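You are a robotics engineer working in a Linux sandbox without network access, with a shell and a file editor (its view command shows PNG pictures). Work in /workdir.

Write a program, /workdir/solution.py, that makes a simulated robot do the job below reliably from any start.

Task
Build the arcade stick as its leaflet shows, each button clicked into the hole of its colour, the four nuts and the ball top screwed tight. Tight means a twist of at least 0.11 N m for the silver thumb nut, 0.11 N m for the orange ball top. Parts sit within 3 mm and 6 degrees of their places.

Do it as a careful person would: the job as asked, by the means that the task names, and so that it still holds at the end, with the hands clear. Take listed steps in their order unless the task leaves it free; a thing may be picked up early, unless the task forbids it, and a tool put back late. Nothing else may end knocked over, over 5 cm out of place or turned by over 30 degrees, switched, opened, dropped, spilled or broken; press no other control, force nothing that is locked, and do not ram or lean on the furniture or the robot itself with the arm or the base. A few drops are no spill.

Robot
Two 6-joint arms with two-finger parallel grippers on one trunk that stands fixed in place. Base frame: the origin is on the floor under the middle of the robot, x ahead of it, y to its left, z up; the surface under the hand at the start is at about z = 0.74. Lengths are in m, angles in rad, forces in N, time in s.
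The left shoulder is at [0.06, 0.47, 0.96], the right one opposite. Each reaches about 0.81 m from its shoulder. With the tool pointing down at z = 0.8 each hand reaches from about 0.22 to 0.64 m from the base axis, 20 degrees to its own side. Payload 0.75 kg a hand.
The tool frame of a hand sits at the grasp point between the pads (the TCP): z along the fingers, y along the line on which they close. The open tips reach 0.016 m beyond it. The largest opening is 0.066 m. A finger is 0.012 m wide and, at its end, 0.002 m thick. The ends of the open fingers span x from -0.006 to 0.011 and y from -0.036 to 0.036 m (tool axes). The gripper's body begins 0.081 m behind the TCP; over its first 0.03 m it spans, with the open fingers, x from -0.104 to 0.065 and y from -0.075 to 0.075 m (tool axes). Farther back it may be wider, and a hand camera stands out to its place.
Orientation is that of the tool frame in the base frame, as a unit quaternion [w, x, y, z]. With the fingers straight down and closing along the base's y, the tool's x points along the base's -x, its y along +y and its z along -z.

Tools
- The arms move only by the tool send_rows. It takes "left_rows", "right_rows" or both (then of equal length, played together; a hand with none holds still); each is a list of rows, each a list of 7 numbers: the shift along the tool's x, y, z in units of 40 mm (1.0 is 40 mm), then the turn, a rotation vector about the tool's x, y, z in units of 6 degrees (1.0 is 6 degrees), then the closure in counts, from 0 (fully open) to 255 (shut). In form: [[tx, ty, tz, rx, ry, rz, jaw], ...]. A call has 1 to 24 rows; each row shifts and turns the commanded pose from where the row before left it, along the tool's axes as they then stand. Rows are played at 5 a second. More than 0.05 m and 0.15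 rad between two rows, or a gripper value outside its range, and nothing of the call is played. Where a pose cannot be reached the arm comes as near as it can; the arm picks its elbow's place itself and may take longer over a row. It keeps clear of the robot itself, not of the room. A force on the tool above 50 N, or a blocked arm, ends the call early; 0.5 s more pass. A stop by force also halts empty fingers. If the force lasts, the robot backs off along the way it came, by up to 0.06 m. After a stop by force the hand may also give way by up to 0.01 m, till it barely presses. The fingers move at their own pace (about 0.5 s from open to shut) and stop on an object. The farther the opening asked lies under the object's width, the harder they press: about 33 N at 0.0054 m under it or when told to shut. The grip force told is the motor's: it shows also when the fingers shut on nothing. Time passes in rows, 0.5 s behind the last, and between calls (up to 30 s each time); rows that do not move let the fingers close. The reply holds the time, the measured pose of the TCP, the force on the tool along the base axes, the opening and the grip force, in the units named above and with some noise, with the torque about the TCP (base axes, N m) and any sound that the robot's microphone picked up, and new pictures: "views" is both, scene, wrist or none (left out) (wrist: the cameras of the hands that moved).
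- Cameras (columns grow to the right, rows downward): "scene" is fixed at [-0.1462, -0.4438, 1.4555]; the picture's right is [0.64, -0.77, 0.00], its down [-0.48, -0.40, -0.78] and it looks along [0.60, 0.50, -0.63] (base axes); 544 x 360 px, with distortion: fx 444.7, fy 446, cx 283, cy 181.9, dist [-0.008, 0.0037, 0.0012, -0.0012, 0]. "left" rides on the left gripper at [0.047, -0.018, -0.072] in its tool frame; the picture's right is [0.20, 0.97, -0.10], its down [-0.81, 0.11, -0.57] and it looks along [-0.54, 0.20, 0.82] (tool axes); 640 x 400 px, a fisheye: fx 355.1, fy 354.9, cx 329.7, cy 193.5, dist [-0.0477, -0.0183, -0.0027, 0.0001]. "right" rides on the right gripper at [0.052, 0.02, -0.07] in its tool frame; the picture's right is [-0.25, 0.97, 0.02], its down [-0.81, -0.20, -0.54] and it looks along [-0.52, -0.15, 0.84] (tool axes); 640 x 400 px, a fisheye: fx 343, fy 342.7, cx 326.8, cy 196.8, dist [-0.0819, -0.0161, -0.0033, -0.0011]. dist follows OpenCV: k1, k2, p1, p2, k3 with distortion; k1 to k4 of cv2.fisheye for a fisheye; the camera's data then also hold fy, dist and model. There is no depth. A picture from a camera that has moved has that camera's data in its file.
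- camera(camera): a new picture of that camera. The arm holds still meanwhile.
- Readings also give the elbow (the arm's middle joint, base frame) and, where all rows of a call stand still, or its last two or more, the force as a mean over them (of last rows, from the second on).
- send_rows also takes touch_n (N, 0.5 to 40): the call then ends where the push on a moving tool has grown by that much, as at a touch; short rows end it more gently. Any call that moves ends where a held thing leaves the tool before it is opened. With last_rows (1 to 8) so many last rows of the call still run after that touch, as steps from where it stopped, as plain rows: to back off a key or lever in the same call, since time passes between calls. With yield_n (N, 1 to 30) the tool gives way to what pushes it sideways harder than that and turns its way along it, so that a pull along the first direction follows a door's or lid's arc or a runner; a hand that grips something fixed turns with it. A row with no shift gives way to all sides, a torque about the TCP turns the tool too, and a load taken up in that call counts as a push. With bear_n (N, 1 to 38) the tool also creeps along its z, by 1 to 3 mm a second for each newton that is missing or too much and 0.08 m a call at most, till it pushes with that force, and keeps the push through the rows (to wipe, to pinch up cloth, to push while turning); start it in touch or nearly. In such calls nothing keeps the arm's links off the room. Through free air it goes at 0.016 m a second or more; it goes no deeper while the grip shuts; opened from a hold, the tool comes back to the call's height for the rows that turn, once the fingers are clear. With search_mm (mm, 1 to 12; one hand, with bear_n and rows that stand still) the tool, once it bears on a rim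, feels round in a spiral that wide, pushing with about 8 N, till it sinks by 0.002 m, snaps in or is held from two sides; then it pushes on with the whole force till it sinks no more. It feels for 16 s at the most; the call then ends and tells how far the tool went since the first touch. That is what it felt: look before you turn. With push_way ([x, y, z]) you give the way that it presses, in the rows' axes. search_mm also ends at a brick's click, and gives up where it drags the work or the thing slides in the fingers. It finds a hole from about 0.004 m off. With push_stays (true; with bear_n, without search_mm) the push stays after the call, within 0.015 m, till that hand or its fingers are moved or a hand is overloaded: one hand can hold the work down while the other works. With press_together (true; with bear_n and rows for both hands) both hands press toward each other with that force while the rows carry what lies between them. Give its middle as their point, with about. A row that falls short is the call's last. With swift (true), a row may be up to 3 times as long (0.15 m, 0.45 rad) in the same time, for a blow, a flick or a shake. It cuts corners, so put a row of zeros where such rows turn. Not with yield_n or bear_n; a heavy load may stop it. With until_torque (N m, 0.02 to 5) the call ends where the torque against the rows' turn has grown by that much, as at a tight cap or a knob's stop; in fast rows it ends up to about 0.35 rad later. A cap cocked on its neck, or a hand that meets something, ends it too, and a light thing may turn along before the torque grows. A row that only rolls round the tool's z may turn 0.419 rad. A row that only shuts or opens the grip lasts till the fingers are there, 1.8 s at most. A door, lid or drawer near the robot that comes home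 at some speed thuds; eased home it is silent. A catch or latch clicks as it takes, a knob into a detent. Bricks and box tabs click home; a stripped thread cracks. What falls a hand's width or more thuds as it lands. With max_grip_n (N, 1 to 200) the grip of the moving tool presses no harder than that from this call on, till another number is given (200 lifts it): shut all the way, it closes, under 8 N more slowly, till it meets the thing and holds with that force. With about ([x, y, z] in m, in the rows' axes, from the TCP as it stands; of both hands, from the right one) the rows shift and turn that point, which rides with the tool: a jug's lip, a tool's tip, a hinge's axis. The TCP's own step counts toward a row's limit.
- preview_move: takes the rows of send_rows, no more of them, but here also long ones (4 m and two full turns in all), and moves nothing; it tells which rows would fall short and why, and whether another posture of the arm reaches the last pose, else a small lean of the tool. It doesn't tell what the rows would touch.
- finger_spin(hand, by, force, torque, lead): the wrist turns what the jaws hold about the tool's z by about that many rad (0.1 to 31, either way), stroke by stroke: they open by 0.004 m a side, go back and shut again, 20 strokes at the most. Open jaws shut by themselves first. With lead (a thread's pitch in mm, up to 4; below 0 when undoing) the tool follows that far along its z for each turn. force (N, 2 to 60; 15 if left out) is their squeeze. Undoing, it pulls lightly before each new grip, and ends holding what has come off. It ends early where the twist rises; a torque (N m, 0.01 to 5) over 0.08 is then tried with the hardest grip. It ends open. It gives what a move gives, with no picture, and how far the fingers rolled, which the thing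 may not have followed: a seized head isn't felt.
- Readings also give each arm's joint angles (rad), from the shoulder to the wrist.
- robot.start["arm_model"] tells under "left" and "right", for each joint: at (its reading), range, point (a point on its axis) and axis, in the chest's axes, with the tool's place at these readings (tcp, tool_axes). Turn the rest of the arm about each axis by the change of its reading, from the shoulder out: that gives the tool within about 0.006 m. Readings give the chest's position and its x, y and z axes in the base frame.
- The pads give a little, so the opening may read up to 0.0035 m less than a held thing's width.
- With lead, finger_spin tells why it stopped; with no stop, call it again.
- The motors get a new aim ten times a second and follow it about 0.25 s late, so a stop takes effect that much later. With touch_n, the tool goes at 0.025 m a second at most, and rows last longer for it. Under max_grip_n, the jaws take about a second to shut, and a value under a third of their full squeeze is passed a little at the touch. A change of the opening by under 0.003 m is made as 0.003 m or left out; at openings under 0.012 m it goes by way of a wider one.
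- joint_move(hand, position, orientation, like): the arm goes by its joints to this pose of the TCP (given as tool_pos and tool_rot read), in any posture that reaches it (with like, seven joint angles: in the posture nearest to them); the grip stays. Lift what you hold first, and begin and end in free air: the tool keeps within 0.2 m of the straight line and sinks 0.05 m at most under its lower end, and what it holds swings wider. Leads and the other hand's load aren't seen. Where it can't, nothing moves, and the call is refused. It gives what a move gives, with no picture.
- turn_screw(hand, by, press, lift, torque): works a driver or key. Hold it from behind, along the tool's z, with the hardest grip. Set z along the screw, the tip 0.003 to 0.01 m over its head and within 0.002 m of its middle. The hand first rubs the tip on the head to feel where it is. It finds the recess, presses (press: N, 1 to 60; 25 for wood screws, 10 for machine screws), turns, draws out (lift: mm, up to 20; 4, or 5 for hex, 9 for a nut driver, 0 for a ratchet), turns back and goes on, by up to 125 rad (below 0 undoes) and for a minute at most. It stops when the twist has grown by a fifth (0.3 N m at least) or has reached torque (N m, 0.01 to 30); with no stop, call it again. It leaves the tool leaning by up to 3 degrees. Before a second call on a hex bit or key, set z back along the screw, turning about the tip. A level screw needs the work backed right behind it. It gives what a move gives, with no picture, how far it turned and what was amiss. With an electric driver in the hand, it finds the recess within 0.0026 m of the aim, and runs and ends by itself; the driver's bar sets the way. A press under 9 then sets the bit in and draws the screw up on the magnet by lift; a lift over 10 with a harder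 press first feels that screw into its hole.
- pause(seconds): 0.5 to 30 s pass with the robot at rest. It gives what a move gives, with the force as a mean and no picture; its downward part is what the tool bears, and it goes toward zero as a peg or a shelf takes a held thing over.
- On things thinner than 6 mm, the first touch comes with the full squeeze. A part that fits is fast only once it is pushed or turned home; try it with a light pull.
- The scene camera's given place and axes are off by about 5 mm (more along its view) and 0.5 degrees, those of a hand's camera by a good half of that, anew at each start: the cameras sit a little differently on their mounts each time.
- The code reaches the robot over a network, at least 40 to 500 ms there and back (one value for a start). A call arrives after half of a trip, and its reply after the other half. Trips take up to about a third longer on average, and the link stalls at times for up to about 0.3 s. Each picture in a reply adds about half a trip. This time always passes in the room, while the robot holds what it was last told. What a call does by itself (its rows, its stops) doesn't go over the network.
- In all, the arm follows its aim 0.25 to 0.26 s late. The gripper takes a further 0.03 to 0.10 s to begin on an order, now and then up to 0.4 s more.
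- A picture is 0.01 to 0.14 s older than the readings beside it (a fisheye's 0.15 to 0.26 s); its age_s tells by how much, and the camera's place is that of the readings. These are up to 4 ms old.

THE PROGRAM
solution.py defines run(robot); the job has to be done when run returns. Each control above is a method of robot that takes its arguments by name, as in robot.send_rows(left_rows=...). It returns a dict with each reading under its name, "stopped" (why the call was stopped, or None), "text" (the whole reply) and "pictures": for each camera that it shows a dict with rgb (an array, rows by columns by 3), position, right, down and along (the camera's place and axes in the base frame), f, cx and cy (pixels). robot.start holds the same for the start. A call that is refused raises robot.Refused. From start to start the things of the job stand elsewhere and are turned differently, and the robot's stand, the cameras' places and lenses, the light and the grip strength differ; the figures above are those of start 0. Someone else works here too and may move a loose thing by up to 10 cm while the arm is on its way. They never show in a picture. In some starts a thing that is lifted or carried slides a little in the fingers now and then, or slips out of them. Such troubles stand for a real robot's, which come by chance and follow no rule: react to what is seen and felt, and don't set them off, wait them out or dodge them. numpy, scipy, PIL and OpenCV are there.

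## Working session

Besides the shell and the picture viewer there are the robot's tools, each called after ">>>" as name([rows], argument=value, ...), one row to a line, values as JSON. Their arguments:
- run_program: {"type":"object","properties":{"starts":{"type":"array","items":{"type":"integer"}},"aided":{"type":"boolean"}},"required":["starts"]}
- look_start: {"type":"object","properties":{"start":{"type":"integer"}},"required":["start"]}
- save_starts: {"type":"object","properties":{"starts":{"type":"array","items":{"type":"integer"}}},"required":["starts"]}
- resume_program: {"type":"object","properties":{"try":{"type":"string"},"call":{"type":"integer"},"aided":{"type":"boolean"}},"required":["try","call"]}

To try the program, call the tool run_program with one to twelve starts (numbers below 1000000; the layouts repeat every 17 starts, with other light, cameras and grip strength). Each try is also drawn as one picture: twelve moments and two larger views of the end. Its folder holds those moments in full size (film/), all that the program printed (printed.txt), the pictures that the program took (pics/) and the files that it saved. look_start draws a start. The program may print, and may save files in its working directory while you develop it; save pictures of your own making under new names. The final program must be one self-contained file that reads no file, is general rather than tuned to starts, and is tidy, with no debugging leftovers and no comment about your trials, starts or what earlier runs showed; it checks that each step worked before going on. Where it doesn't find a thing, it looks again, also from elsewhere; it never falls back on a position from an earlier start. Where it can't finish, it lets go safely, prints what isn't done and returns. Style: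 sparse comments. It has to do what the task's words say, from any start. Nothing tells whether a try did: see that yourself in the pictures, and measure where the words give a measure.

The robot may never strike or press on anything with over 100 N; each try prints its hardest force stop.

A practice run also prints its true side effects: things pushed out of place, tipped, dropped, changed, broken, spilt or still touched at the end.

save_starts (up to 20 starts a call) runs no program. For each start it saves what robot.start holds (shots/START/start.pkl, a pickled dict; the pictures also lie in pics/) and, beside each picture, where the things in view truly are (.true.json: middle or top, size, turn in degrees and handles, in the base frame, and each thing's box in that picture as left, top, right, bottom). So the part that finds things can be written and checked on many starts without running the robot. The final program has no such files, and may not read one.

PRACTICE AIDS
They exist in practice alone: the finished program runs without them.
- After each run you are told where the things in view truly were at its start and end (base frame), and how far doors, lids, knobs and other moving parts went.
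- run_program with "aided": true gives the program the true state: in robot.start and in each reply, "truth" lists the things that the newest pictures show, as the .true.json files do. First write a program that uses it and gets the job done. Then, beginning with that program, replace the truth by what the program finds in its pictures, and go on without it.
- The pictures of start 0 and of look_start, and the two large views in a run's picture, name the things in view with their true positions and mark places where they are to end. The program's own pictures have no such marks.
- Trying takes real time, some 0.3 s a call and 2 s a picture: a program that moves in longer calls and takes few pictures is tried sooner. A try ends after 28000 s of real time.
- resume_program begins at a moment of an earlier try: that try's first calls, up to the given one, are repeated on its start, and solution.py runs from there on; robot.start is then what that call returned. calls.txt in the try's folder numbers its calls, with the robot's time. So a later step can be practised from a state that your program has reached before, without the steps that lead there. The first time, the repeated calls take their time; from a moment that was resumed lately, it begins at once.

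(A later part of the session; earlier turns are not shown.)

View /workdir/v/b.png

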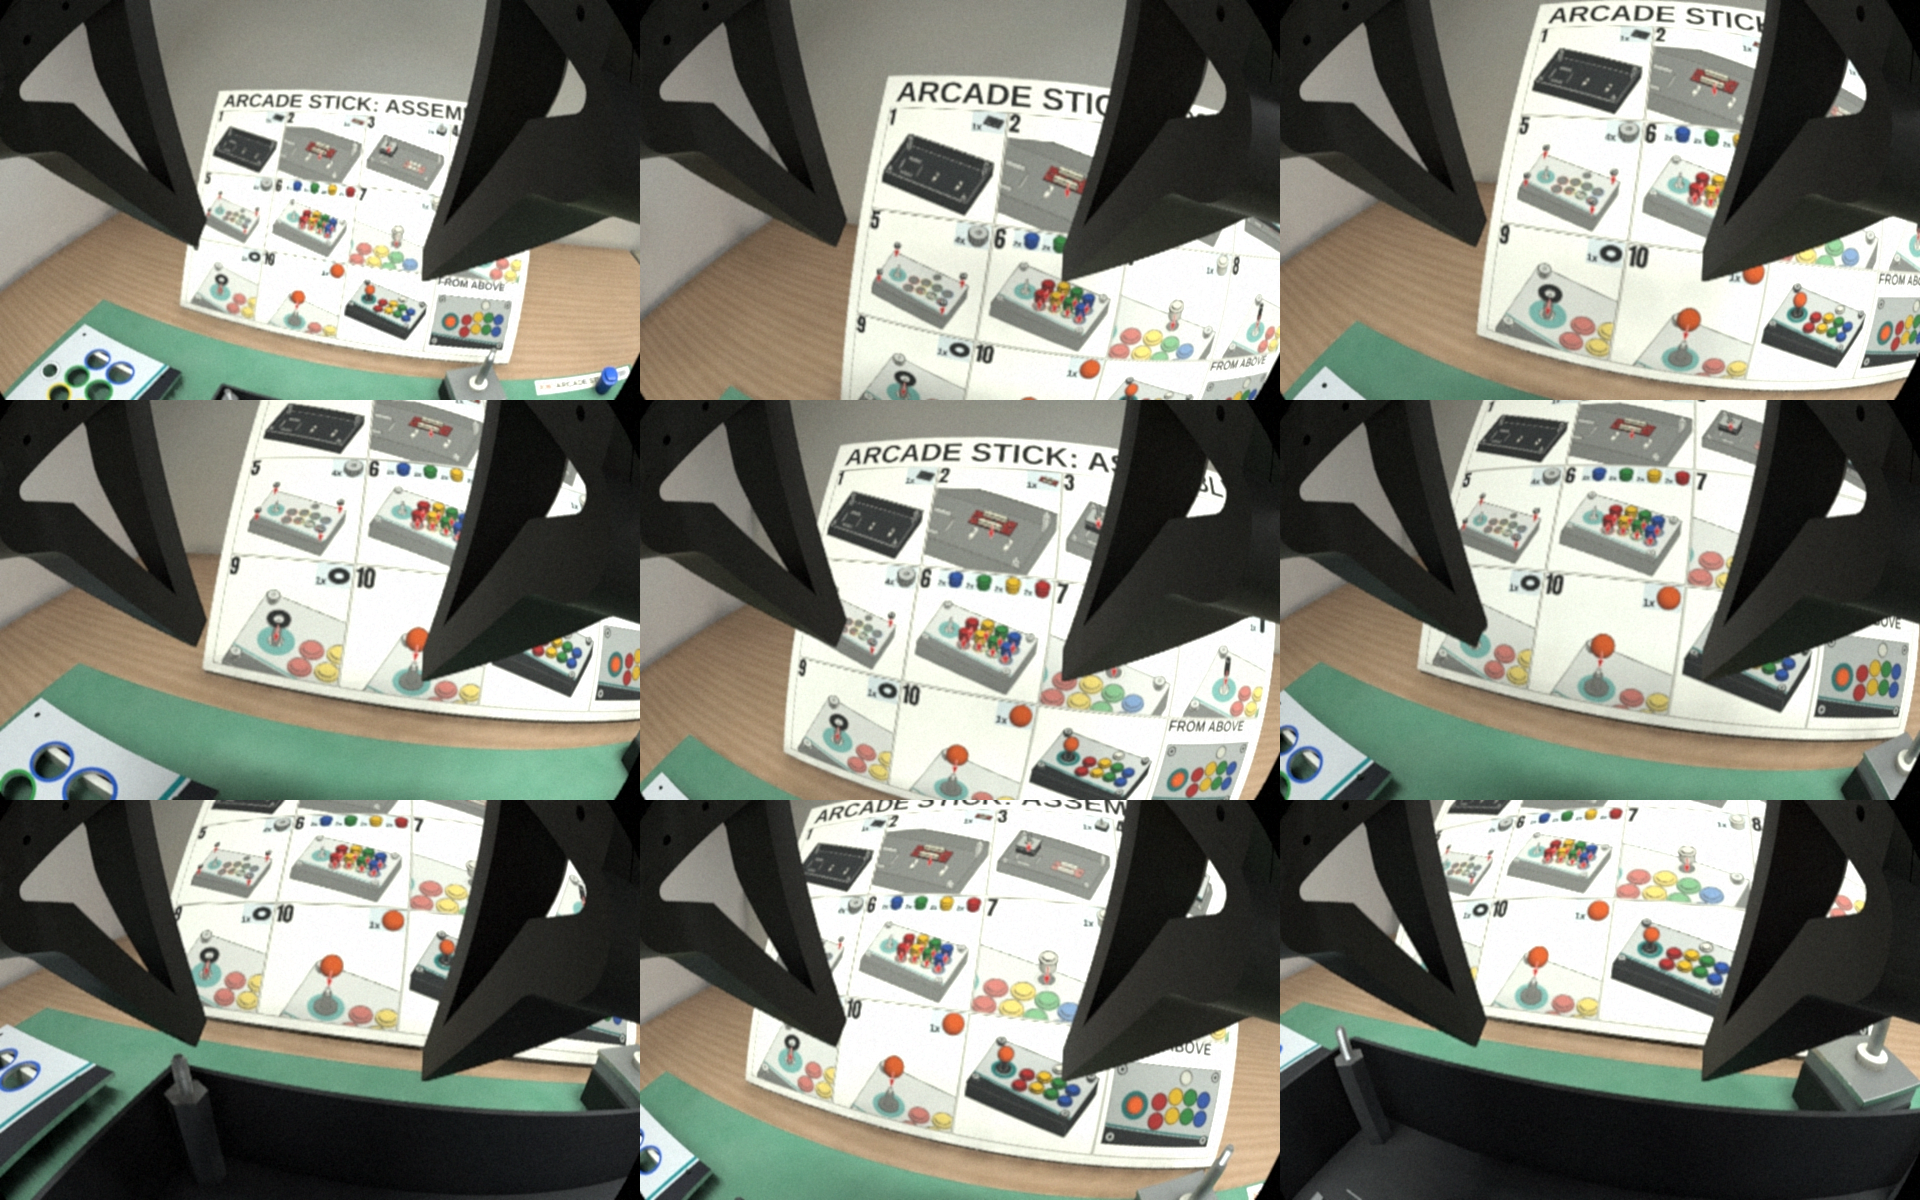

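```bash
cd /workdir && cat > solution.py <<'E'
import numpy as np, pickle, time
from scipy.spatial.transform import Rotation as Rot
np.set_printoptions(precision=2,suppress=True,linewidth=200)
def q2R(q): return Rot.from_quat([q[1],q[2],q[3],q[0]]).as_matrix()
DOWN=np.diag([-1.,1,-1])
def run(robot):
    h='right'
    p0=np.array(robot.start[h+'_tool_pos']);R0=q2R(robot.start[h+'_tool_rot'])
    acc=np.zeros(3)
    def st(d,n=1,**kw):
        nonlocal acc
        d=np.array(d,float); acc+=d*n
        t=time.time()
        r=robot.send_rows(right_rows=[list(R0.T@d/40)+[0,0,0,0]]*n,**kw)
        print(d,'acc',acc,'err',(np.array(r[h+'_tool_pos'])-p0)*1000-acc,np.degrees(Rot.from_matrix(q2R(r[h+'_tool_rot'])@R0.T).as_rotvec()),r[h+'_force'],r[h+'_joint angles'],r['clock'],r['stopped'],round(time.time()-t,2))
        return r
    for i in range(2): st([0,0,0])
    st([20,20,-25],5)
    for i in range(3): st([0,0,0])
    for ax in range(3):
        e=np.eye(3)[ax]
        for i in range(8): st(e*2)
        for i in range(8): st(-e*2)
    st([0,0,10],3)
    st([0,0,-10],3)
    st([0,0,10],3)
    st([0,0,-10],3,touch_n=5)
    st([0,0,10],3,touch_n=5)
    st([0,0,-10],3,touch_n=2)
    r=st([0,0,10],3,touch_n=2)
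    print(r['text'])
    r=robot.pause(seconds=3); print((np.array(r[h+'_tool_pos'])-p0)*1000-acc)
    r=robot.preview_move(right_rows=[[-10,0,0,0,0,0,0]]); print(r)
    r=robot.preview_move(right_rows=[[-1,0,0,0,0,0,0]]); print(r)
    t=time.time();r=robot.camera(camera='right'); print(r['text'],r.keys(),time.time()-t)
    for j in (50,100,150,200,230,245,255,0):
        r=robot.send_rows(right_rows=[[0]*6+[j]]); print(j,r[h+'_width'],r[h+'_finger_force'],r['clock'])
    import os; print(os.getcwd(), os.cpu_count())
    t=time.time(); a=np.random.rand(1000,1000); 
    for i in range(5): a@a
    print(time.time()-t)
E
```

```text
(no output)
```

>>> run_program(starts=[0])

```text
start 0: the program ran to its end; ended at 75 s after 73 calls; force stops 0; side effects: none; picture: runs/004_start0/film.png
truly, at the start (base frame, m): encoder board middle [0.571, -0.243, 0.762], turned 83.0 degrees; lever unit middle [0.647, -0.029, 0.789], turned -78.0 degrees; control panel middle [0.512, 0.344, 0.763], turned -5.0 degrees; shaft sleeve middle [0.394, 0.003, 0.764], turned 1.0 degrees; dust washer middle [0.368, 0.063, 0.757], turned -110.0 degrees; silver thumb nut middle [0.356, 0.27, 0.755], turned 30.0 degrees; silver thumb nut middle [0.312, -0.096, 0.755], turned -94.0 degrees; silver thumb nut middle [0.414, 0.096, 0.755], turned 57.0 degrees; silver thumb nut middle [0.396, 0.18, 0.755], turned -134.0 degrees; red arcade button middle [0.509, -0.362, 0.754], turned -25.0 degrees; red arcade button middle [0.43, -0.105, 0.762], turned -9.0 degrees; yellow arcade button middle [0.338, 0.166, 0.762], turned 128.0 degrees; yellow arcade button middle [0.41, -0.347, 0.754], turned 73.0 degrees; green arcade button middle [0.404, -0.063, 0.762], turned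 76.0 degrees; green arcade button middle [0.307, -0.198, 0.762], turned -104.0 degrees; blue arcade button middle [0.45, -0.168, 0.762], turned 100.0 degrees
truly, at the end (base frame, m): encoder board middle [0.571, -0.243, 0.762], turned 83.0 degrees; lever unit middle [0.647, -0.029, 0.789], turned -78.0 degrees; control panel middle [0.512, 0.344, 0.763], turned -5.0 degrees; shaft sleeve middle [0.394, 0.003, 0.764], turned 1.0 degrees; dust washer middle [0.368, 0.063, 0.757], turned -110.0 degrees; silver thumb nut middle [0.356, 0.27, 0.755], turned 30.0 degrees; silver thumb nut middle [0.312, -0.096, 0.755], turned -94.0 degrees; silver thumb nut middle [0.414, 0.096, 0.755], turned 57.0 degrees; silver thumb nut middle [0.396, 0.18, 0.755], turned -134.0 degrees; red arcade button middle [0.509, -0.362, 0.754], turned -25.0 degrees; red arcade button middle [0.43, -0.105, 0.762], turned -9.0 degrees; yellow arcade button middle [0.338, 0.166, 0.762], turned 128.0 degrees; yellow arcade button middle [0.41, -0.347, 0.754], turned 73.0 degrees; green arcade button middle [0.404, -0.063, 0.762], turned 76.0 degrees; green arcade button middle [0.307, -0.198, 0.762], turned -104.0 degrees; blue arcade button middle [0.45, -0.168, 0.762], turned 100.0 degrees
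0.738, 0.777, 0.0, 0.904, 0.0, 1.513, 0.733] 57.7 stopped in row 1 (right hand): the force on the tool changed by as much as was asked; the commanded pose now lies on the row's line, as far along as the tool got 0.62
[  0.   0. -10.] acc [ 100.  100. -125.] err [-3.5 -0.7  9.6] [-1.15  1.14 -0.11] [-6.6, -6.4, -1.5] [0.738, 0.777, 0.0, 0.929, 0.0, 1.489, 0.733] 59.3 stopped in row 2 (right hand): the force on the tool changed by as much as was asked; the commanded pose now lies on the row's line, as far along as the tool got 0.63
[ 0.  0. 10.] acc [100. 100. -95.] err [ -2.7  -0.2 -17.4] [-1.15  1.14 -0.11] [3.0, 2.4, 2.2] [0.738, 0.777, 0.0, 0.918, 0.0, 1.497, 0.733] 60.6 stopped in row 2 (right hand): the force on the tool changed by as much as was asked; the commanded pose now lies on the row's line, as far along as the tool got 0.56
clock: 60.6
left_tool_pos: [0.3465, 0.0672, 0.9639]
left_tool_rot: [-0.006, 0.003, 1.0, 0.01]
left_force: [1.5, -1.8, 1.0]
left_moment: [0.01, 0.04, -0.01]
left_width: 0.066
left_finger_force: 0.0
left_joint angles: [0.953, 0.518, 0.0, 1.147, 0.0, 1.501, 0.946]
left_elbow: [0.1759, 0.3071, 1.1911]
right_tool_pos: [0.4596, -0.1065, 0.8952]
right_tool_rot: [-0.019, -0.002, 1.0, -0.018]
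right_force: [3.0, 2.4, 2.2]
right_moment: [-0.02, 0.11, 0.0]
right_width: 0.066
right_finger_force: 0.1
right_joint angles: [0.738, 0.777, 0.0, 0.918, 0.0, 1.497, 0.733]
right_elbow: [0.2469, -0.3, 1.1319]
right joints allow a turn about the tool's z of: [2.269, -3.665]
chest position: [0.0, 0.0001, 0.9599]
chest axes: [[1.0, 0.0, 0.0], [0.0, 1.0, 0.0], [0.0, 0.0, 1.0]]
stopped in row 2 (right hand): the force on the tool changed by as much as was asked; the commanded pose now lies on the row's line, as far along as the tool got
[ -2.7  -0.2 -17.4]
{'stopped': None, 'text': 'right hand would fall short: row 1 (row 1: the arm is stretched; short by 0.348 m and 0.0 rad; no clear posture reaches the last pose from here)', 'right hand would fall short': 'row 1 (row 1: the arm is stretched; short by 0.348 m and 0.0 rad; no clear posture reaches the last pose from here)', 'pictures': {}}
{'stopped': None, 'text': 'every row is in reach', 'every row is in reach': '', 'pictures': {}}
taken dict_keys(['stopped', 'text', 'taken', 'pictures']) 0.8425354957580566
50 0.053 0.1 66.2
100 0.04 0.1 67.4
150 0.027 0.0 68.5
200 0.014 0.2 69.4
230 0.006 0.1 70.5
245 0.0029 0.2 72.0
255 0.0 25.2 73.4
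0 0.0659 0.1 74.7
/workdir/runs/004_start0 2
0.1277296543121338
```

```bash
cd /workdir; cat $(ls -d runs/* | tail -1)/printed.txt | cut -c1-900
```

```text
[0. 0. 0.] acc [0. 0. 0.] err [0.3 0.3 0. ] [ 0.11 -0.11 -0.  ] [2.8, 1.6, 1.4] [0.717, 0.166, 0.0, 1.534, 0.0, 1.463, 0.712] 0.9 None 0.38
[0. 0. 0.] acc [0. 0. 0.] err [0.3 0.3 0. ] [ 0.11 -0.11 -0.  ] [2.1, 2.9, 1.0] [0.717, 0.166, 0.0, 1.534, 0.0, 1.463, 0.712] 1.8 None 0.39
[ 20.  20. -25.] acc [ 100.  100. -125.] err [-0.1 -2.4 -0.6] [-0.23  0.23  0.  ] [-9.6, -8.7, -0.8] [0.731, 0.768, 0.0, 0.979, 0.0, 1.424, 0.726] 3.5 None 0.74
[0. 0. 0.] acc [ 100.  100. -125.] err [ 0.8 -1.4 -0.6] [-0.23  0.23  0.  ] [-10.1, -10.3, -0.4] [0.731, 0.771, 0.0, 0.972, 0.0, 1.424, 0.726] 4.6 None 0.42
[0. 0. 0.] acc [ 100.  100. -125.] err [ 0.8 -1.4 -0.6] [-0.23  0.23  0.  ] [-9.1, -10.2, -0.8] [0.731, 0.771, 0.0, 0.972, 0.0, 1.424, 0.726] 5.5 None 0.38
[0. 0. 0.] acc [ 100.  100. -125.] err [ 0.8 -1.4 -0.6] [-0.23  0.23  0.  ] [-10.1, -10.3, -1.3] [0.731, 0.771, 0.0, 0.972, 0.0, 1.424, 0.726] 6.5 None 0.53
[2. 0. 0.] acc [ 102.  100. -125.] err [-0.9 -1.3 -0.4] [-0.11  0.11  0.  ] [-10.8, -9.4, -0.9] [0.731, 0.775, 0.0, 0.965, 0.0, 1.428, 0.726] 7.4 None 0.37
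[2. 0. 0.] acc [ 104.  100. -125.] err [-1.3  0.2  0.2] [-0.11  0.11  0.  ] [-10.6, -9.8, -0.3] [0.731, 0.782, 0.0, 0.951, 0.0, 1.436, 0.726] 8.3 None 0.36
[2. 0. 0.] acc [ 106.  100. -125.] err [-1.8  1.5  0.6] [-0.11  0.11  0.  ] [-11.1, -8.7, 0.0] [0.731, 0.791, 0.0, 0.934, 0.0, 1.445, 0.726] 9.3 None 0.36
[2. 0. 0.] acc [ 108.  100. -125.] err [-2.7  2.5 -0.7] [-0.23  0.11  0.  ] [-10.5, -9.1, -0.5] [0.731, 0.801, 0.0, 0.918, 0.0, 1.452, 0.726] 10.2 None 0.36
[2. 0. 0.] acc [ 110.  100. -125.] err [-2.8  1.7 -0.2] [-0.23  0.11 -0.11] [-10.8, -9.0, -0.6] [0.728, 0.805, 0.0, 0.909, 0.0, 1.456, 0.724] 11.1 None 0.36
[2. 0. 0.] acc [ 112.  100. -125.] err [-1.9  2.   0.3] [-0.12  0.11 -0.11] [-11.4, -9.5, -0.9] [0.726, 0.815, 0.0, 0.888, 0.0, 1.464, 0.721] 12.1 None 0.52
[2. 0. 0.] acc [ 114.  100. -125.] err [-2.   1.9  0.8] [-0.12  0.11 -0.11] [-11.3, -9.6, -1.4] [0.723, 0.822, 0.0, 0.876, 0.0, 1.471, 0.719] 13.0 None 0.36
[2. 0. 0.] acc [ 116.  100. -125.] err [-1.6  1.8 -0.7] [-0.23  0.11 -0.11] [-11.7, -9.6, -1.5] [0.721, 0.834, 0.0, 0.857, 0.0, 1.48, 0.716] 13.9 None 0.36
[-2. -0. -0.] acc [ 114.  100. -125.] err [ 0.7  2.  -0.7] [-0.12  0.11 -0.11] [5.2, 3.7, 1.6] [0.721, 0.834, 0.0, 0.857, 0.0, 1.478, 0.716] 14.8 None 0.36
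[-2. -0. -0.] acc [ 112.  100. -125.] err [ 2.1  1.2 -3.3] [-0.23  0.23 -0.11] [8.3, 7.5, 0.9] [0.721, 0.834, 0.0, 0.866, 0.0, 1.473, 0.716] 15.8 None 0.35
[-2. -0. -0.] acc [ 110.  100. -125.] err [ 2.5  0.2 -7.8] [-0.46  0.57 -0.12] [10.5, 9.5, 0.0] [0.721, 0.834, 0.0, 0.88, 0.0, 1.464, 0.716] 16.7 None 0.38
[-2. -0. -0.] acc [ 108.  100. -125.] err [  2.6  -1.5 -11.1] [-0.81  0.91 -0.11] [13.0, 11.0, -0.1] [0.721, 0.833, 0.0, 0.895, 0.0, 1.459, 0.716] 17.8 None 0.58
[-2. -0. -0.] acc [ 106.  100. -125.] err [  2.7  -1.5 -10.8] [-0.69  0.8  -0.  ] [12.2, 11.3, -1.0] [0.723, 0.824, 0.0, 0.911, 0.0, 1.45, 0.716] 18.7 None 0.37
[-2. -0. -0.] acc [ 104.  100. -125.] err [  4.   -2.2 -10.6] [-0.69  0.8  -0.11] [13.1, 11.6, -1.4] [0.723, 0.817, 0.0, 0.922, 0.0, 1.447, 0.717] 19.7 None 0.35
[-2. -0. -0.] acc [ 102.  100. -125.] err [  3.   -0.8 -10.2] [-0.69  0.8  -0.  ] [13.4, 10.7, -0.1] [0.728, 0.812, 0.0, 0.932, 0.0, 1.442, 0.721] 20.6 None 0.37
[-2. -0. -0.] acc [ 100.  100. -125.] err [  3.3  -2.  -11. ] [-0.69  0.8  -0.  ] [12.9, 10.1, -0.6] [0.728, 0.801, 0.0, 0.951, 0.0, 1.431, 0.723] 21.5 None 0.36
[0. 2. 0.] acc [ 100.  102. -125.] err [  1.7  -3.2 -10.6] [-0.8   0.91 -0.  ] [-2.2, -2.6, -2.7] [0.731, 0.801, 0.0, 0.953, 0.0, 1.433, 0.724] 22.4 None 0.37
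[0. 2. 0.] acc [ 100.  104. -125.] err [ 1.7 -2.6 -6.9] [-0.57  0.69 -0.  ] [-5.7, -5.4, -2.5] [0.735, 0.801, 0.0, 0.941, 0.0, 1.44, 0.728] 23.5 None 0.58
[0. 2. 0.] acc [ 100.  106. -125.] err [ 1.  -2.  -4.3] [-0.46  0.46  0.12] [-7.2, -6.9, -2.1] [0.74, 0.801, 0.0, 0.932, 0.0, 1.445, 0.731] 24.4 None 0.37
[0. 2. 0.] acc [ 100.  108. -125.] err [ 1.8 -1.9  0. ] [-0.23  0.11  0.  ] [-10.5, -9.5, -0.8] [0.74, 0.801, 0.0, 0.918, 0.0, 1.452, 0.735] 25.3 None 0.36
[0. 2. 0.] acc [ 100.  110. -125.] err [ 2.3 -3.2  0.4] [-0.23  0.11  0.  ] [-10.7, -10.7, -0.8] [0.742, 0.805, 0.0, 0.909, 0.0, 1.456, 0.735] 26.3 None 0.37
[0. 2. 0.] acc [ 100.  112. -125.] err [ 1.7 -2.5  0.6] [-0.23 -0.    0.  ] [-10.3, -10.2, -0.5] [0.745, 0.81, 0.0, 0.897, 0.0, 1.463, 0.738] 27.2 None 0.36
[0. 2. 0.] acc [ 100.  114. -125.] err [ 2.1 -1.9  0.9] [-0.11 -0.    0.  ] [-10.4, -9.9, -1.7] [0.749, 0.819, 0.0, 0.88, 0.0, 1.47, 0.744] 28.1 None 0.37
[0. 2. 0.] acc [ 100.  116. -125.] err [ 1.7 -2.9  0.3] [-0.11 -0.    0.  ] [-11.1, -10.7, -0.7] [0.75, 0.822, 0.0, 0.874, 0.0, 1.471, 0.745] 29.0 None 0.54
[-0. -2. -0.] acc [ 100.  114. -125.] err [ 1.8 -0.6  0.5] [-0.23 -0.    0.  ] [-3.9, -3.8, 0.4] [0.75, 0.824, 0.0, 0.873, 0.0, 1.473, 0.745] 30.0 None 0.37
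[-0. -2. -0.] acc [ 100.  112. -125.] err [ 1.   1.1 -2.6] [-0.23  0.11  0.  ] [9.1, 7.6, 0.9] [0.75, 0.824, 0.0, 0.881, 0.0, 1.464, 0.745] 30.9 None 0.36
[-0. -2. -0.] acc [ 100.  110. -125.] err [-0.1  2.2 -5.5] [-0.34  0.34  0.  ] [9.0, 8.3, 0.5] [0.75, 0.824, 0.0, 0.892, 0.0, 1.461, 0.745] 31.8 None 0.37
[-0. -2. -0.] acc [ 100.  108. -125.] err [ -1.3   2.2 -10.2] [-0.81  0.8  -0.11] [12.1, 11.6, -0.3] [0.75, 0.824, 0.0, 0.908, 0.0, 1.454, 0.745] 32.7 None 0.37
[-0. -2. -0.] acc [ 100.  106. -125.] err [ -0.5   2.2 -10.7] [-0.81  0.8  -0.11] [12.4, 11.9, -1.9] [0.747, 0.822, 0.0, 0.915, 0.0, 1.45, 0.742] 33.7 None 0.38
[-0. -2. -0.] acc [ 100.  104. -125.] err [ -0.7   1.9 -11. ] [-0.81  0.8  -0.11] [12.8, 11.3, -1.5] [0.744, 0.813, 0.0, 0.932, 0.0, 1.44, 0.74] 34.6 None 0.53
[-0. -2. -0.] acc [ 100.  102. -125.] err [ -0.    2.5 -10.6] [-0.69  0.8  -0.11] [11.9, 11.9, -0.9] [0.742, 0.81, 0.0, 0.934, 0.0, 1.44, 0.737] 35.5 None 0.38
[-0. -2. -0.] acc [ 100.  100. -125.] err [ -0.6   2.1 -10.9] [-0.81  0.8  -0.11] [11.6, 10.0, -1.2] [0.738, 0.801, 0.0, 0.953, 0.0, 1.431, 0.733] 36.4 None 0.38
[0. 0. 2.] acc [ 100.  100. -123.] err [ -1.1   1.2 -12.8] [-0.92  0.91 -0.11] [6.2, 6.1, -3.2] [0.738, 0.799, 0.0, 0.955, 0.0, 1.435, 0.733] 37.3 None 0.36
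[0. 0. 2.] acc [ 100.  100. -121.] err [ -2.2   0.3 -14.5] [-1.04  1.14 -0.11] [1.4, 1.4, -4.6] [0.738, 0.799, 0.0, 0.955, 0.0, 1.44, 0.733] 38.3 None 0.37
[0. 0. 2.] acc [ 100.  100. -119.] err [ -2.7  -0.2 -16. ] [-1.27  1.37 -0.11] [-0.3, 0.3, -5.0] [0.738, 0.799, 0.0, 0.955, 0.0, 1.445, 0.733] 39.2 None 0.38
[0. 0. 2.] acc [ 100.  100. -117.] err [ -2.4   0.1 -13.5] [-1.04  1.14 -0.11] [2.8, 3.4, -3.3] [0.738, 0.792, 0.0, 0.953, 0.0, 1.449, 0.733] 40.1 None 0.53
[0. 0. 2.] acc [ 100.  100. -115.] err [ -3.   -0.1 -14.3] [-1.15  1.26 -0.11] [-1.5, -0.6, -4.7] [0.738, 0.791, 0.0, 0.949, 0.0, 1.456, 0.733] 41.0 None 0.37
[0. 0. 2.] acc [ 100.  100. -113.] err [ -2.8  -0.2 -15. ] [-1.15  1.26 -0.11] [-0.9, 0.2, -4.4] [0.738, 0.791, 0.0, 0.946, 0.0, 1.461, 0.733] 42.0 None 0.37
[0. 0. 2.] acc [ 100.  100. -111.] err [ -2.3   0.4 -14.2] [-1.15  1.14 -0.11] [-0.7, -0.6, -4.5] [0.738, 0.791, 0.0, 0.935, 0.0, 1.468, 0.733] 42.9 None 0.37
[0. 0. 2.] acc [ 100.  100. -109.] err [ -1.7   0.7 -13.3] [-1.04  1.14 -0.11] [-2.4, -1.6, -3.9] [0.738, 0.791, 0.0, 0.927, 0.0, 1.477, 0.733] 43.8 None 0.38
[-0. -0. -2.] acc [ 100.  100. -111.] err [ -1.7   0.7 -10.8] [-1.04  1.14 -0.11] [1.3, 0.9, -2.1] [0.738, 0.791, 0.0, 0.925, 0.0, 1.478, 0.733] 44.7 None 0.37
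[-0. -0. -2.] acc [ 100.  100. -113.] err [-0.7  1.5 -8.8] [-0.92  0.91 -0.11] [5.5, 4.3, -1.5] [0.738, 0.791, 0.0, 0.925, 0.0, 1.473, 0.733] 45.7 None 0.53
[-0. -0. -2.] acc [ 100.  100. -115.] err [-0.1  2.5 -7.5] [-0.58  0.68 -0.11] [11.1, 11.3, 0.5] [0.738, 0.791, 0.0, 0.927, 0.0, 1.464, 0.733] 46.6 None 0.43
[-0. -0. -2.] acc [ 100.  100. -117.] err [ 0.2  2.8 -6.6] [-0.46  0.46 -0.11] [10.2, 10.1, 0.0] [0.738, 0.791, 0.0, 0.929, 0.0, 1.459, 0.733] 47.5 None 0.44
[-0. -0. -2.] acc [ 100.  100. -119.] err [ 0.1  2.4 -7. ] [-0.58  0.57 -0.11] [8.8, 8.8, 0.0] [0.738, 0.791, 0.0, 0.937, 0.0, 1.45, 0.733] 48.4 None 0.4
[-0. -0. -2.] acc [ 100.  100. -121.] err [ 0.5  2.8 -5.1] [-0.46  0.46 -0.11] [9.7, 9.1, 1.2] [0.738, 0.791, 0.0, 0.937, 0.0, 1.449, 0.733] 49.4 None 0.41
[-0. -0. -2.] acc [ 100.  100. -123.] err [ 0.2  2.6 -5.4] [-0.46  0.46 -0.11] [9.3, 8.2, 0.0] [0.738, 0.791, 0.0, 0.946, 0.0, 1.44, 0.733] 50.3 None 0.41
[-0. -0. -2.] acc [ 100.  100. -125.] err [-0.2  2.1 -5.5] [-0.46  0.46 -0.11] [8.3, 7.0, -0.3] [0.738, 0.792, 0.0, 0.953, 0.0, 1.433, 0.733] 51.2 None 0.56
[ 0.  0. 10.] acc [100. 100. -95.] err [ -1.7   0.8 -14.2] [-1.04  1.14 -0.11] [-0.6, -0.2, -4.8] [0.738, 0.784, 0.0, 0.895, 0.0, 1.515, 0.733] 52.5 None 0.57
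[  0.   0. -10.] acc [ 100.  100. -125.] err [1.3 3.9 0.8] [-0.   -0.12 -0.11] [5.8, 5.5, 2.4] [0.738, 0.785, 0.0, 0.944, 0.0, 1.436, 0.733] 54.0 None 0.57
[ 0.  0. 10.] acc [100. 100. -95.] err [ -3.1  -0.5 -14.9] [-1.15  1.26 -0.11] [-0.8, -1.0, -3.8] [0.738, 0.777, 0.0, 0.913, 0.0, 1.508, 0.733] 55.3 None 0.53
[  0.   0. -10.] acc [ 100.  100. -125.] err [-2.8  0.1 16. ] [-1.04  1.14 -0.11] [0.2, -0.1, -0.2] [0.738, 0.777, 0.0, 0.909, 0.0, 1.51, 0.733] 56.5 stopped in row 1 (right hand): the force on the tool changed by as much as was asked; the commanded pose now lies on the row's line, as far along as the tool got 0.47
[ 0.  0. 10.] acc [100. 100. -95.] err [ -2.2   0.4 -12.1] [-1.04  1.03 -0.11] [6.0, 5.2, 2.0] [0.738, 0.777, 0.0, 0.904, 0.0, 1.513, 0.733] 57.7 stopped in row 1 (right hand): the force on the tool changed by as much as was asked; the commanded pose now lies on the row's line, as far along as the tool got 0.62
[  0.   0. -10.] acc [ 100.  100. -125.] err [-3.5 -0.7  9.6] [-1.15  1.14 -0.11] [-6.6, -6.4, -1.5] [0.738, 0.777, 0.0, 0.929, 0.0, 1.489, 0.733] 59.3 stopped in row 2 (right hand): the force on the tool changed by as much as was asked; the commanded pose now lies on the row's line, as far along as the tool got 0.63
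[ 0.  0. 10.] acc [100. 100. -95.] err [ -2.7  -0.2 -17.4] [-1.15  1.14 -0.11] [3.0, 2.4, 2.2] [0.738, 0.777, 0.0, 0.918, 0.0, 1.497, 0.733] 60.6 stopped in row 2 (right hand): the force on the tool changed by as much as was asked; the commanded pose now lies on the row's line, as far along as the tool got 0.56
clock: 60.6
left_tool_pos: [0.3465, 0.0672, 0.9639]
left_tool_rot: [-0.006, 0.003, 1.0, 0.01]
left_force: [1.5, -1.8, 1.0]
left_moment: [0.01, 0.04, -0.01]
left_width: 0.066
left_finger_force: 0.0
left_joint angles: [0.953, 0.518, 0.0, 1.147, 0.0, 1.501, 0.946]
left_elbow: [0.1759, 0.3071, 1.1911]
right_tool_pos: [0.4596, -0.1065, 0.8952]
right_tool_rot: [-0.019, -0.002, 1.0, -0.018]
right_force: [3.0, 2.4, 2.2]
right_moment: [-0.02, 0.11, 0.0]
right_width: 0.066
right_finger_force: 0.1
right_joint angles: [0.738, 0.777, 0.0, 0.918, 0.0, 1.497, 0.733]
right_elbow: [0.2469, -0.3, 1.1319]
right joints allow a turn about the tool's z of: [2.269, -3.665]
chest position: [0.0, 0.0001, 0.9599]
chest axes: [[1.0, 0.0, 0.0], [0.0, 1.0, 0.0], [0.0, 0.0, 1.0]]
stopped in row 2 (right hand): the force on the tool changed by as much as was asked; the commanded pose now lies on the row's line, as far along as the tool got
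[ -2.7  -0.2 -17.4]
{'stopped': None, 'text': 'right hand would fall short: row 1 (row 1: the arm is stretched; short by 0.348 m and 0.0 rad; no clear posture reaches the last pose from here)', 'right hand would fall short': 'row 1 (row 1: the arm is stretched; short by 0.348 m and 0.0 rad; no clear posture reaches the last pose from here)', 'pictures': {}}
{'stopped': None, 'text': 'every row is in reach', 'every row is in reach': '', 'pictures': {}}
taken dict_keys(['stopped', 'text', 'taken', 'pictures']) 0.8425354957580566
50 0.053 0.1 66.2
100 0.04 0.1 67.4
150 0.027 0.0 68.5
200 0.014 0.2 69.4
230 0.006 0.1 70.5
245 0.0029 0.2 72.0
255 0.0 25.2 73.4
0 0.0659 0.1 74.7
/workdir/runs/004_start0 2
0.1277296543121338
```

```bash
cd /workdir && mkdir -p dev && cat > dev/geo.py <<'E'
import numpy as np, cv2
from scipy.spatial.transform import Rotation as Rot
np.set_printoptions(precision=2,suppress=True,linewidth=200)
def q2R(q): return Rot.from_quat([q[1],q[2],q[3],q[0]]).as_matrix()
def rv(v): return Rot.from_rotvec(v).as_matrix()
def camR(p):
    R=np.array([p['right'],p['down'],p['along']]).T
    u,s,vt=np.linalg.svd(R); return u@vt
def proj(p,X,R=None,t=None):
    R=camR(p) if R is None else R; t=np.array(p['position']) if t is None else t
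    c=(X-t)@R; k=p['dist']
    if p['model']=='fisheye':
        r=np.hypot(c[...,0],c[...,1])+1e-12; th=np.arctan2(r,c[...,2]); t2=th*th
        d=th*(1+t2*(k[0]+t2*(k[1]+t2*(k[2]+t2*k[3]))))/r
        return np.stack([p['f']*d*c[...,0]+p['cx'],p['fy']*d*c[...,1]+p['cy']],-1)
    x=c[...,0]/c[...,2];y=c[...,1]/c[...,2];r2=x*x+y*y;s=1+k[0]*r2+k[1]*r2*r2
    return np.stack([p['f']*(x*s+2*k[2]*x*y+k[3]*(r2+2*x*x))+p['cx'],p['fy']*(y*s+k[2]*(r2+2*y*y)+2*k[3]*x*y)+p['cy']],-1)
E
cat > dev/boxfit.py <<'E'
import json,pickle,itertools
from geo import *
from scipy.optimize import least_squares
for i in range(17):
    d=pickle.load(open(f'../shots/{i}/start.pkl','rb'))
    for c in ('left','right'):
        p=d['pictures'][c]; T=json.load(open(f'../shots/{i}/pics/000_{c}.true.json'))['things']
        T=[t for t in T if 'box' in t and t['tilt']==0 and t['box'][0]>0 and t['box'][2]<640]
        if len(T)<5: continue
        C=np.array([(np.array(list(itertools.product((-.5,.5),repeat=3)))*t['size'])@rv([0,0,np.radians(t['yaw'])]).T+t['centre'] for t in T]); B=np.array([t['box'] for t in T])
        R0=camR(p); t0=p['position']
        def f(x):
            u=proj(p,C,rv(x[:3])@R0,t0+x[3:]); return (np.hstack([u.min(1),u.max(1)])-B).ravel()
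        s=least_squares(f,np.zeros(6),loss='soft_l1'); x=s.x
        tcp=np.array(d[c+'_tool_pos']); Rt=q2R(d[c+'_tool_rot'])
        dt=rv(x[:3])@(tcp-t0)+t0+x[3:]-tcp
        print(i,c[0],len(T),'rot',np.degrees(x[:3]),'cam',x[3:]*1000,'tcp',dt*1000,'rms %.2f'%np.sqrt(np.mean(s.fun**2)),'| mount',Rt.T@(t0-tcp)*1000,Rt.T@R0[:,2],p['f'])
E
cd dev && python3 boxfit.py
```

```text
0 l 13 rot [-0.31  0.69 -2.34] cam [-2.4   8.05  5.23] tcp [-2.53  5.8   4.58] rms 5.75 | mount [ 46.59 -18.15 -71.23] [-0.54  0.2   0.82] 355.1
0 r 13 rot [-1.31  1.59  0.58] cam [-0.21  0.25  0.08] tcp [-2.   -0.91 -0.8 ] rms 2.93 | mount [ 51.07  19.36 -71.31] [-0.52 -0.15  0.84] 343.0
1 l 12 rot [ 0.9   2.14 -0.16] cam [6.88 6.32 6.16] tcp [4.1  7.38 4.66] rms 9.21 | mount [ 48.56 -12.55 -74.22] [-0.55  0.08  0.83] 352.1
1 r 13 rot [ 0.56  1.75 -1.65] cam [-2.76  9.    2.71] tcp [-5.38  8.23  1.  ] rms 4.61 | mount [ 54.8   10.33 -73.15] [-0.62 -0.21  0.76] 341.1
2 l 15 rot [-0.31 -0.69 -5.22] cam [-3.58 10.22 -3.77] tcp [-1.88  4.73 -3.14] rms 7.11 | mount [ 56.2  -10.68 -73.26] [-0.56  0.12  0.82] 347.9
2 r 13 rot [-2.23 -4.24 -0.74] cam [-17.99  17.03  -9.15] tcp [-13.09  13.76  -5.16] rms 5.15 | mount [ 43.4   14.28 -70.66] [-0.59 -0.23  0.77] 352.0
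3 l 12 rot [ 1.21 -2.94 -5.38] cam [-7.43  4.37 -4.4 ] tcp [-2.58  1.1  -1.52] rms 6.96 | mount [ 49.35 -13.96 -70.95] [-0.61  0.2   0.76] 326.6
3 r 12 rot [-0.92 -2.57  1.64] cam [-14.15   3.15  -2.14] tcp [-10.48   3.62   0.63] rms 3.52 | mount [ 56.69  10.32 -75.55] [-0.63 -0.23  0.75] 330.1
4 l 16 rot [-0.47  0.23  1.95] cam [-3.18  2.77 -7.65] tcp [-3.83  4.01 -7.96] rms 4.97 | mount [ 55.37  -8.81 -72.8 ] [-0.6   0.13  0.79] 350.4
4 r 15 rot [1.11 0.24 2.6 ] cam [-12.12   5.48  12.98] tcp [-12.07   9.01  12.64] rms 4.57 | mount [ 47.3    8.75 -73.99] [-0.55 -0.12  0.83] 353.8
5 l 12 rot [ 1.79 -0.45  0.32] cam [ 8.6  -9.29  0.36] tcp [ 9.02 -6.82  1.43] rms 6.74 | mount [ 52.43 -19.18 -69.98] [-0.59  0.13  0.79] 341.0
5 r 15 rot [-2.74  0.25  0.2 ] cam [2.33 4.77 6.99] tcp [2.06 1.41 7.35] rms 3.53 | mount [ 47.6    8.67 -73.63] [-0.56 -0.18  0.81] 320.9
6 l 10 rot [-1.57  4.27  3.57] cam [ 6.48  5.29 16.52] tcp [-0.14  5.89 12.89] rms 5.48 | mount [ 45.3  -18.64 -69.7 ] [-0.59  0.23  0.77] 370.5
6 r 11 rot [-3.88 -0.73  0.32] cam [-2.49  4.98  3.65] tcp [-1.48  0.25  5.02] rms 5.41 | mount [ 51.6    7.61 -73.78] [-0.56 -0.18  0.81] 352.8
7 l 12 rot [ 1.9  -0.79  0.51] cam [7.27 2.36 0.49] tcp [8.09 5.1  1.73] rms 3.76 | mount [ 51.88 -13.42 -69.26] [-0.5   0.2   0.84] 338.3
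7 r 11 rot [-1.23  0.93 -1.49] cam [ 0.18 22.96 13.47] tcp [-1.23 20.16 12.89] rms 8.62 | mount [ 48.9    6.28 -72.53] [-0.61 -0.23  0.76] 360.9
8 l 11 rot [1.46 4.92 0.85] cam [14.97  8.39 14.87] tcp [ 8.5  10.9  11.49] rms 3.59 | mount [ 48.48 -14.89 -70.23] [-0.59  0.13  0.79] 332.2
8 r 14 rot [-1.12 -1.42 -3.69] cam [-8.36 12.82  7.58] tcp [-7.62  8.49  9.01] rms 6.24 | mount [ 46.13  13.03 -71.73] [-0.6  -0.23  0.77] 338.8
9 l 14 rot [-1.02  4.13  2.26] cam [6.45 6.35 4.13] tcp [0.43 6.69 0.79] rms 4.79 | mount [ 45.69 -17.53 -71.35] [-0.59  0.1   0.8 ] 361.8
9 r 15 rot [-0.93  4.95 -0.59] cam [17.66  5.59 15.57] tcp [11.28  3.92 11.64] rms 3.91 | mount [ 52.15  11.41 -69.61] [-0.52 -0.14  0.84] 339.5
10 l 13 rot [ 2.19 -2.24 -0.44] cam [-0.29 -0.19  0.65] tcp [2.6  2.13 3.17] rms 5.25 | mount [ 50.11 -11.66 -71.75] [-0.6   0.22  0.77] 358.5
10 r 15 rot [-3.39  4.9  -5.88] cam [19.18 49.43 17.89] tcp [11.58 40.52 14.86] rms 8.97 | mount [ 48.88   7.26 -71.47] [-0.6  -0.18  0.78] 325.9
11 l 10 rot [-1.07  0.99  1.02] cam [ 1.56  8.32 -1.69] tcp [ 0.11  7.89 -2.79] rms 2.48 | mount [ 53.62 -10.4  -71.3 ] [-0.52  0.11  0.85] 319.3
11 r 9 rot [-2.79 -4.24  1.26] cam [-22.56  24.62  -2.51] tcp [-16.81  22.34   2.53] rms 6.60 | mount [ 55.35  14.2  -74.65] [-0.54 -0.2   0.82] 344.3
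12 l 16 rot [ 3.17 -3.92 -2.37] cam [-0.34  7.74 -6.59] tcp [ 5.5   9.58 -1.82] rms 3.69 | mount [ 50.45 -19.46 -74.16] [-0.55  0.1   0.83] 324.6
12 r 14 rot [-5.35 -0.46  0.6 ] cam [17.53 18.4  14.73] tcp [18.33 11.97 16.88] rms 3.98 | mount [ 51.12  14.35 -75.06] [-0.51 -0.12  0.85] 313.6
13 l 11 rot [ 0.36  0.6  -0.32] cam [  2.7  -11.17  11.25] tcp [  2.08 -11.    10.87] rms 5.58 | mount [ 49.65 -19.31 -69.31] [-0.56  0.17  0.81] 325.2
13 r 15 rot [ 0.51  1.16 -0.87] cam [ 7.17 10.14  9.75] tcp [ 5.48 10.01  8.6 ] rms 3.07 | mount [ 54.65  10.37 -73.93] [-0.52 -0.17  0.84] 346.8
14 l 14 rot [-0.03  0.8   0.66] cam [ 3.31 -2.9  -1.94] tcp [ 2.14 -2.35 -2.66] rms 4.94 | mount [ 52.92 -11.81 -71.99] [-0.64  0.11  0.76] 356.1
14 r 11 rot [-4.94 -1.09  2.76] cam [-5.86 16.03  3.82] tcp [-3.9 12.2  5.8] rms 6.19 | mount [ 53.53   8.31 -74.29] [-0.53 -0.21  0.82] 338.5
15 l 13 rot [ 0.22 -0.32 -3.  ] cam [-10.68   9.91  -0.29] tcp [-9.45  7.32  0.08] rms 6.32 | mount [ 55.1  -15.86 -71.2 ] [-0.64  0.1   0.76] 349.3
15 r 12 rot [-2.09 -2.46  2.15] cam [-4.14  9.4   0.49] tcp [-0.4   8.67  3.28] rms 4.30 | mount [ 47.88  18.49 -70.54] [-0.54 -0.19  0.82] 316.7
16 l 12 rot [2.63 0.26 1.55] cam [5.98 3.   4.63] tcp [5.26 7.93 5.02] rms 3.38 | mount [ 57.7  -10.69 -74.1 ] [-0.63  0.13  0.76] 336.2
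16 r 15 rot [-4.4  -0.79  2.53] cam [3.41 4.04 5.41] tcp [5.05 0.42 7.12] rms 3.65 | mount [ 48.72  10.88 -75.5 ] [-0.58 -0.11  0.8 ] 347.2
```

```bash
cd /workdir && python3 -c "
import cv2,numpy as np
ims=[cv2.resize(cv2.imread(f'shots/{i}/pics/000_{c}.png'),None,fx=.75,fy=.75,interpolation=cv2.INTER_AREA) for i in (1,3,4,6,10,11,13,15) for c in ('right','left')]
cv2.imwrite('v/b.png',np.vstack([np.hstack(ims[i*4:i*4+4]) for i in range(4)]))
"
```

```text
(no output)
```

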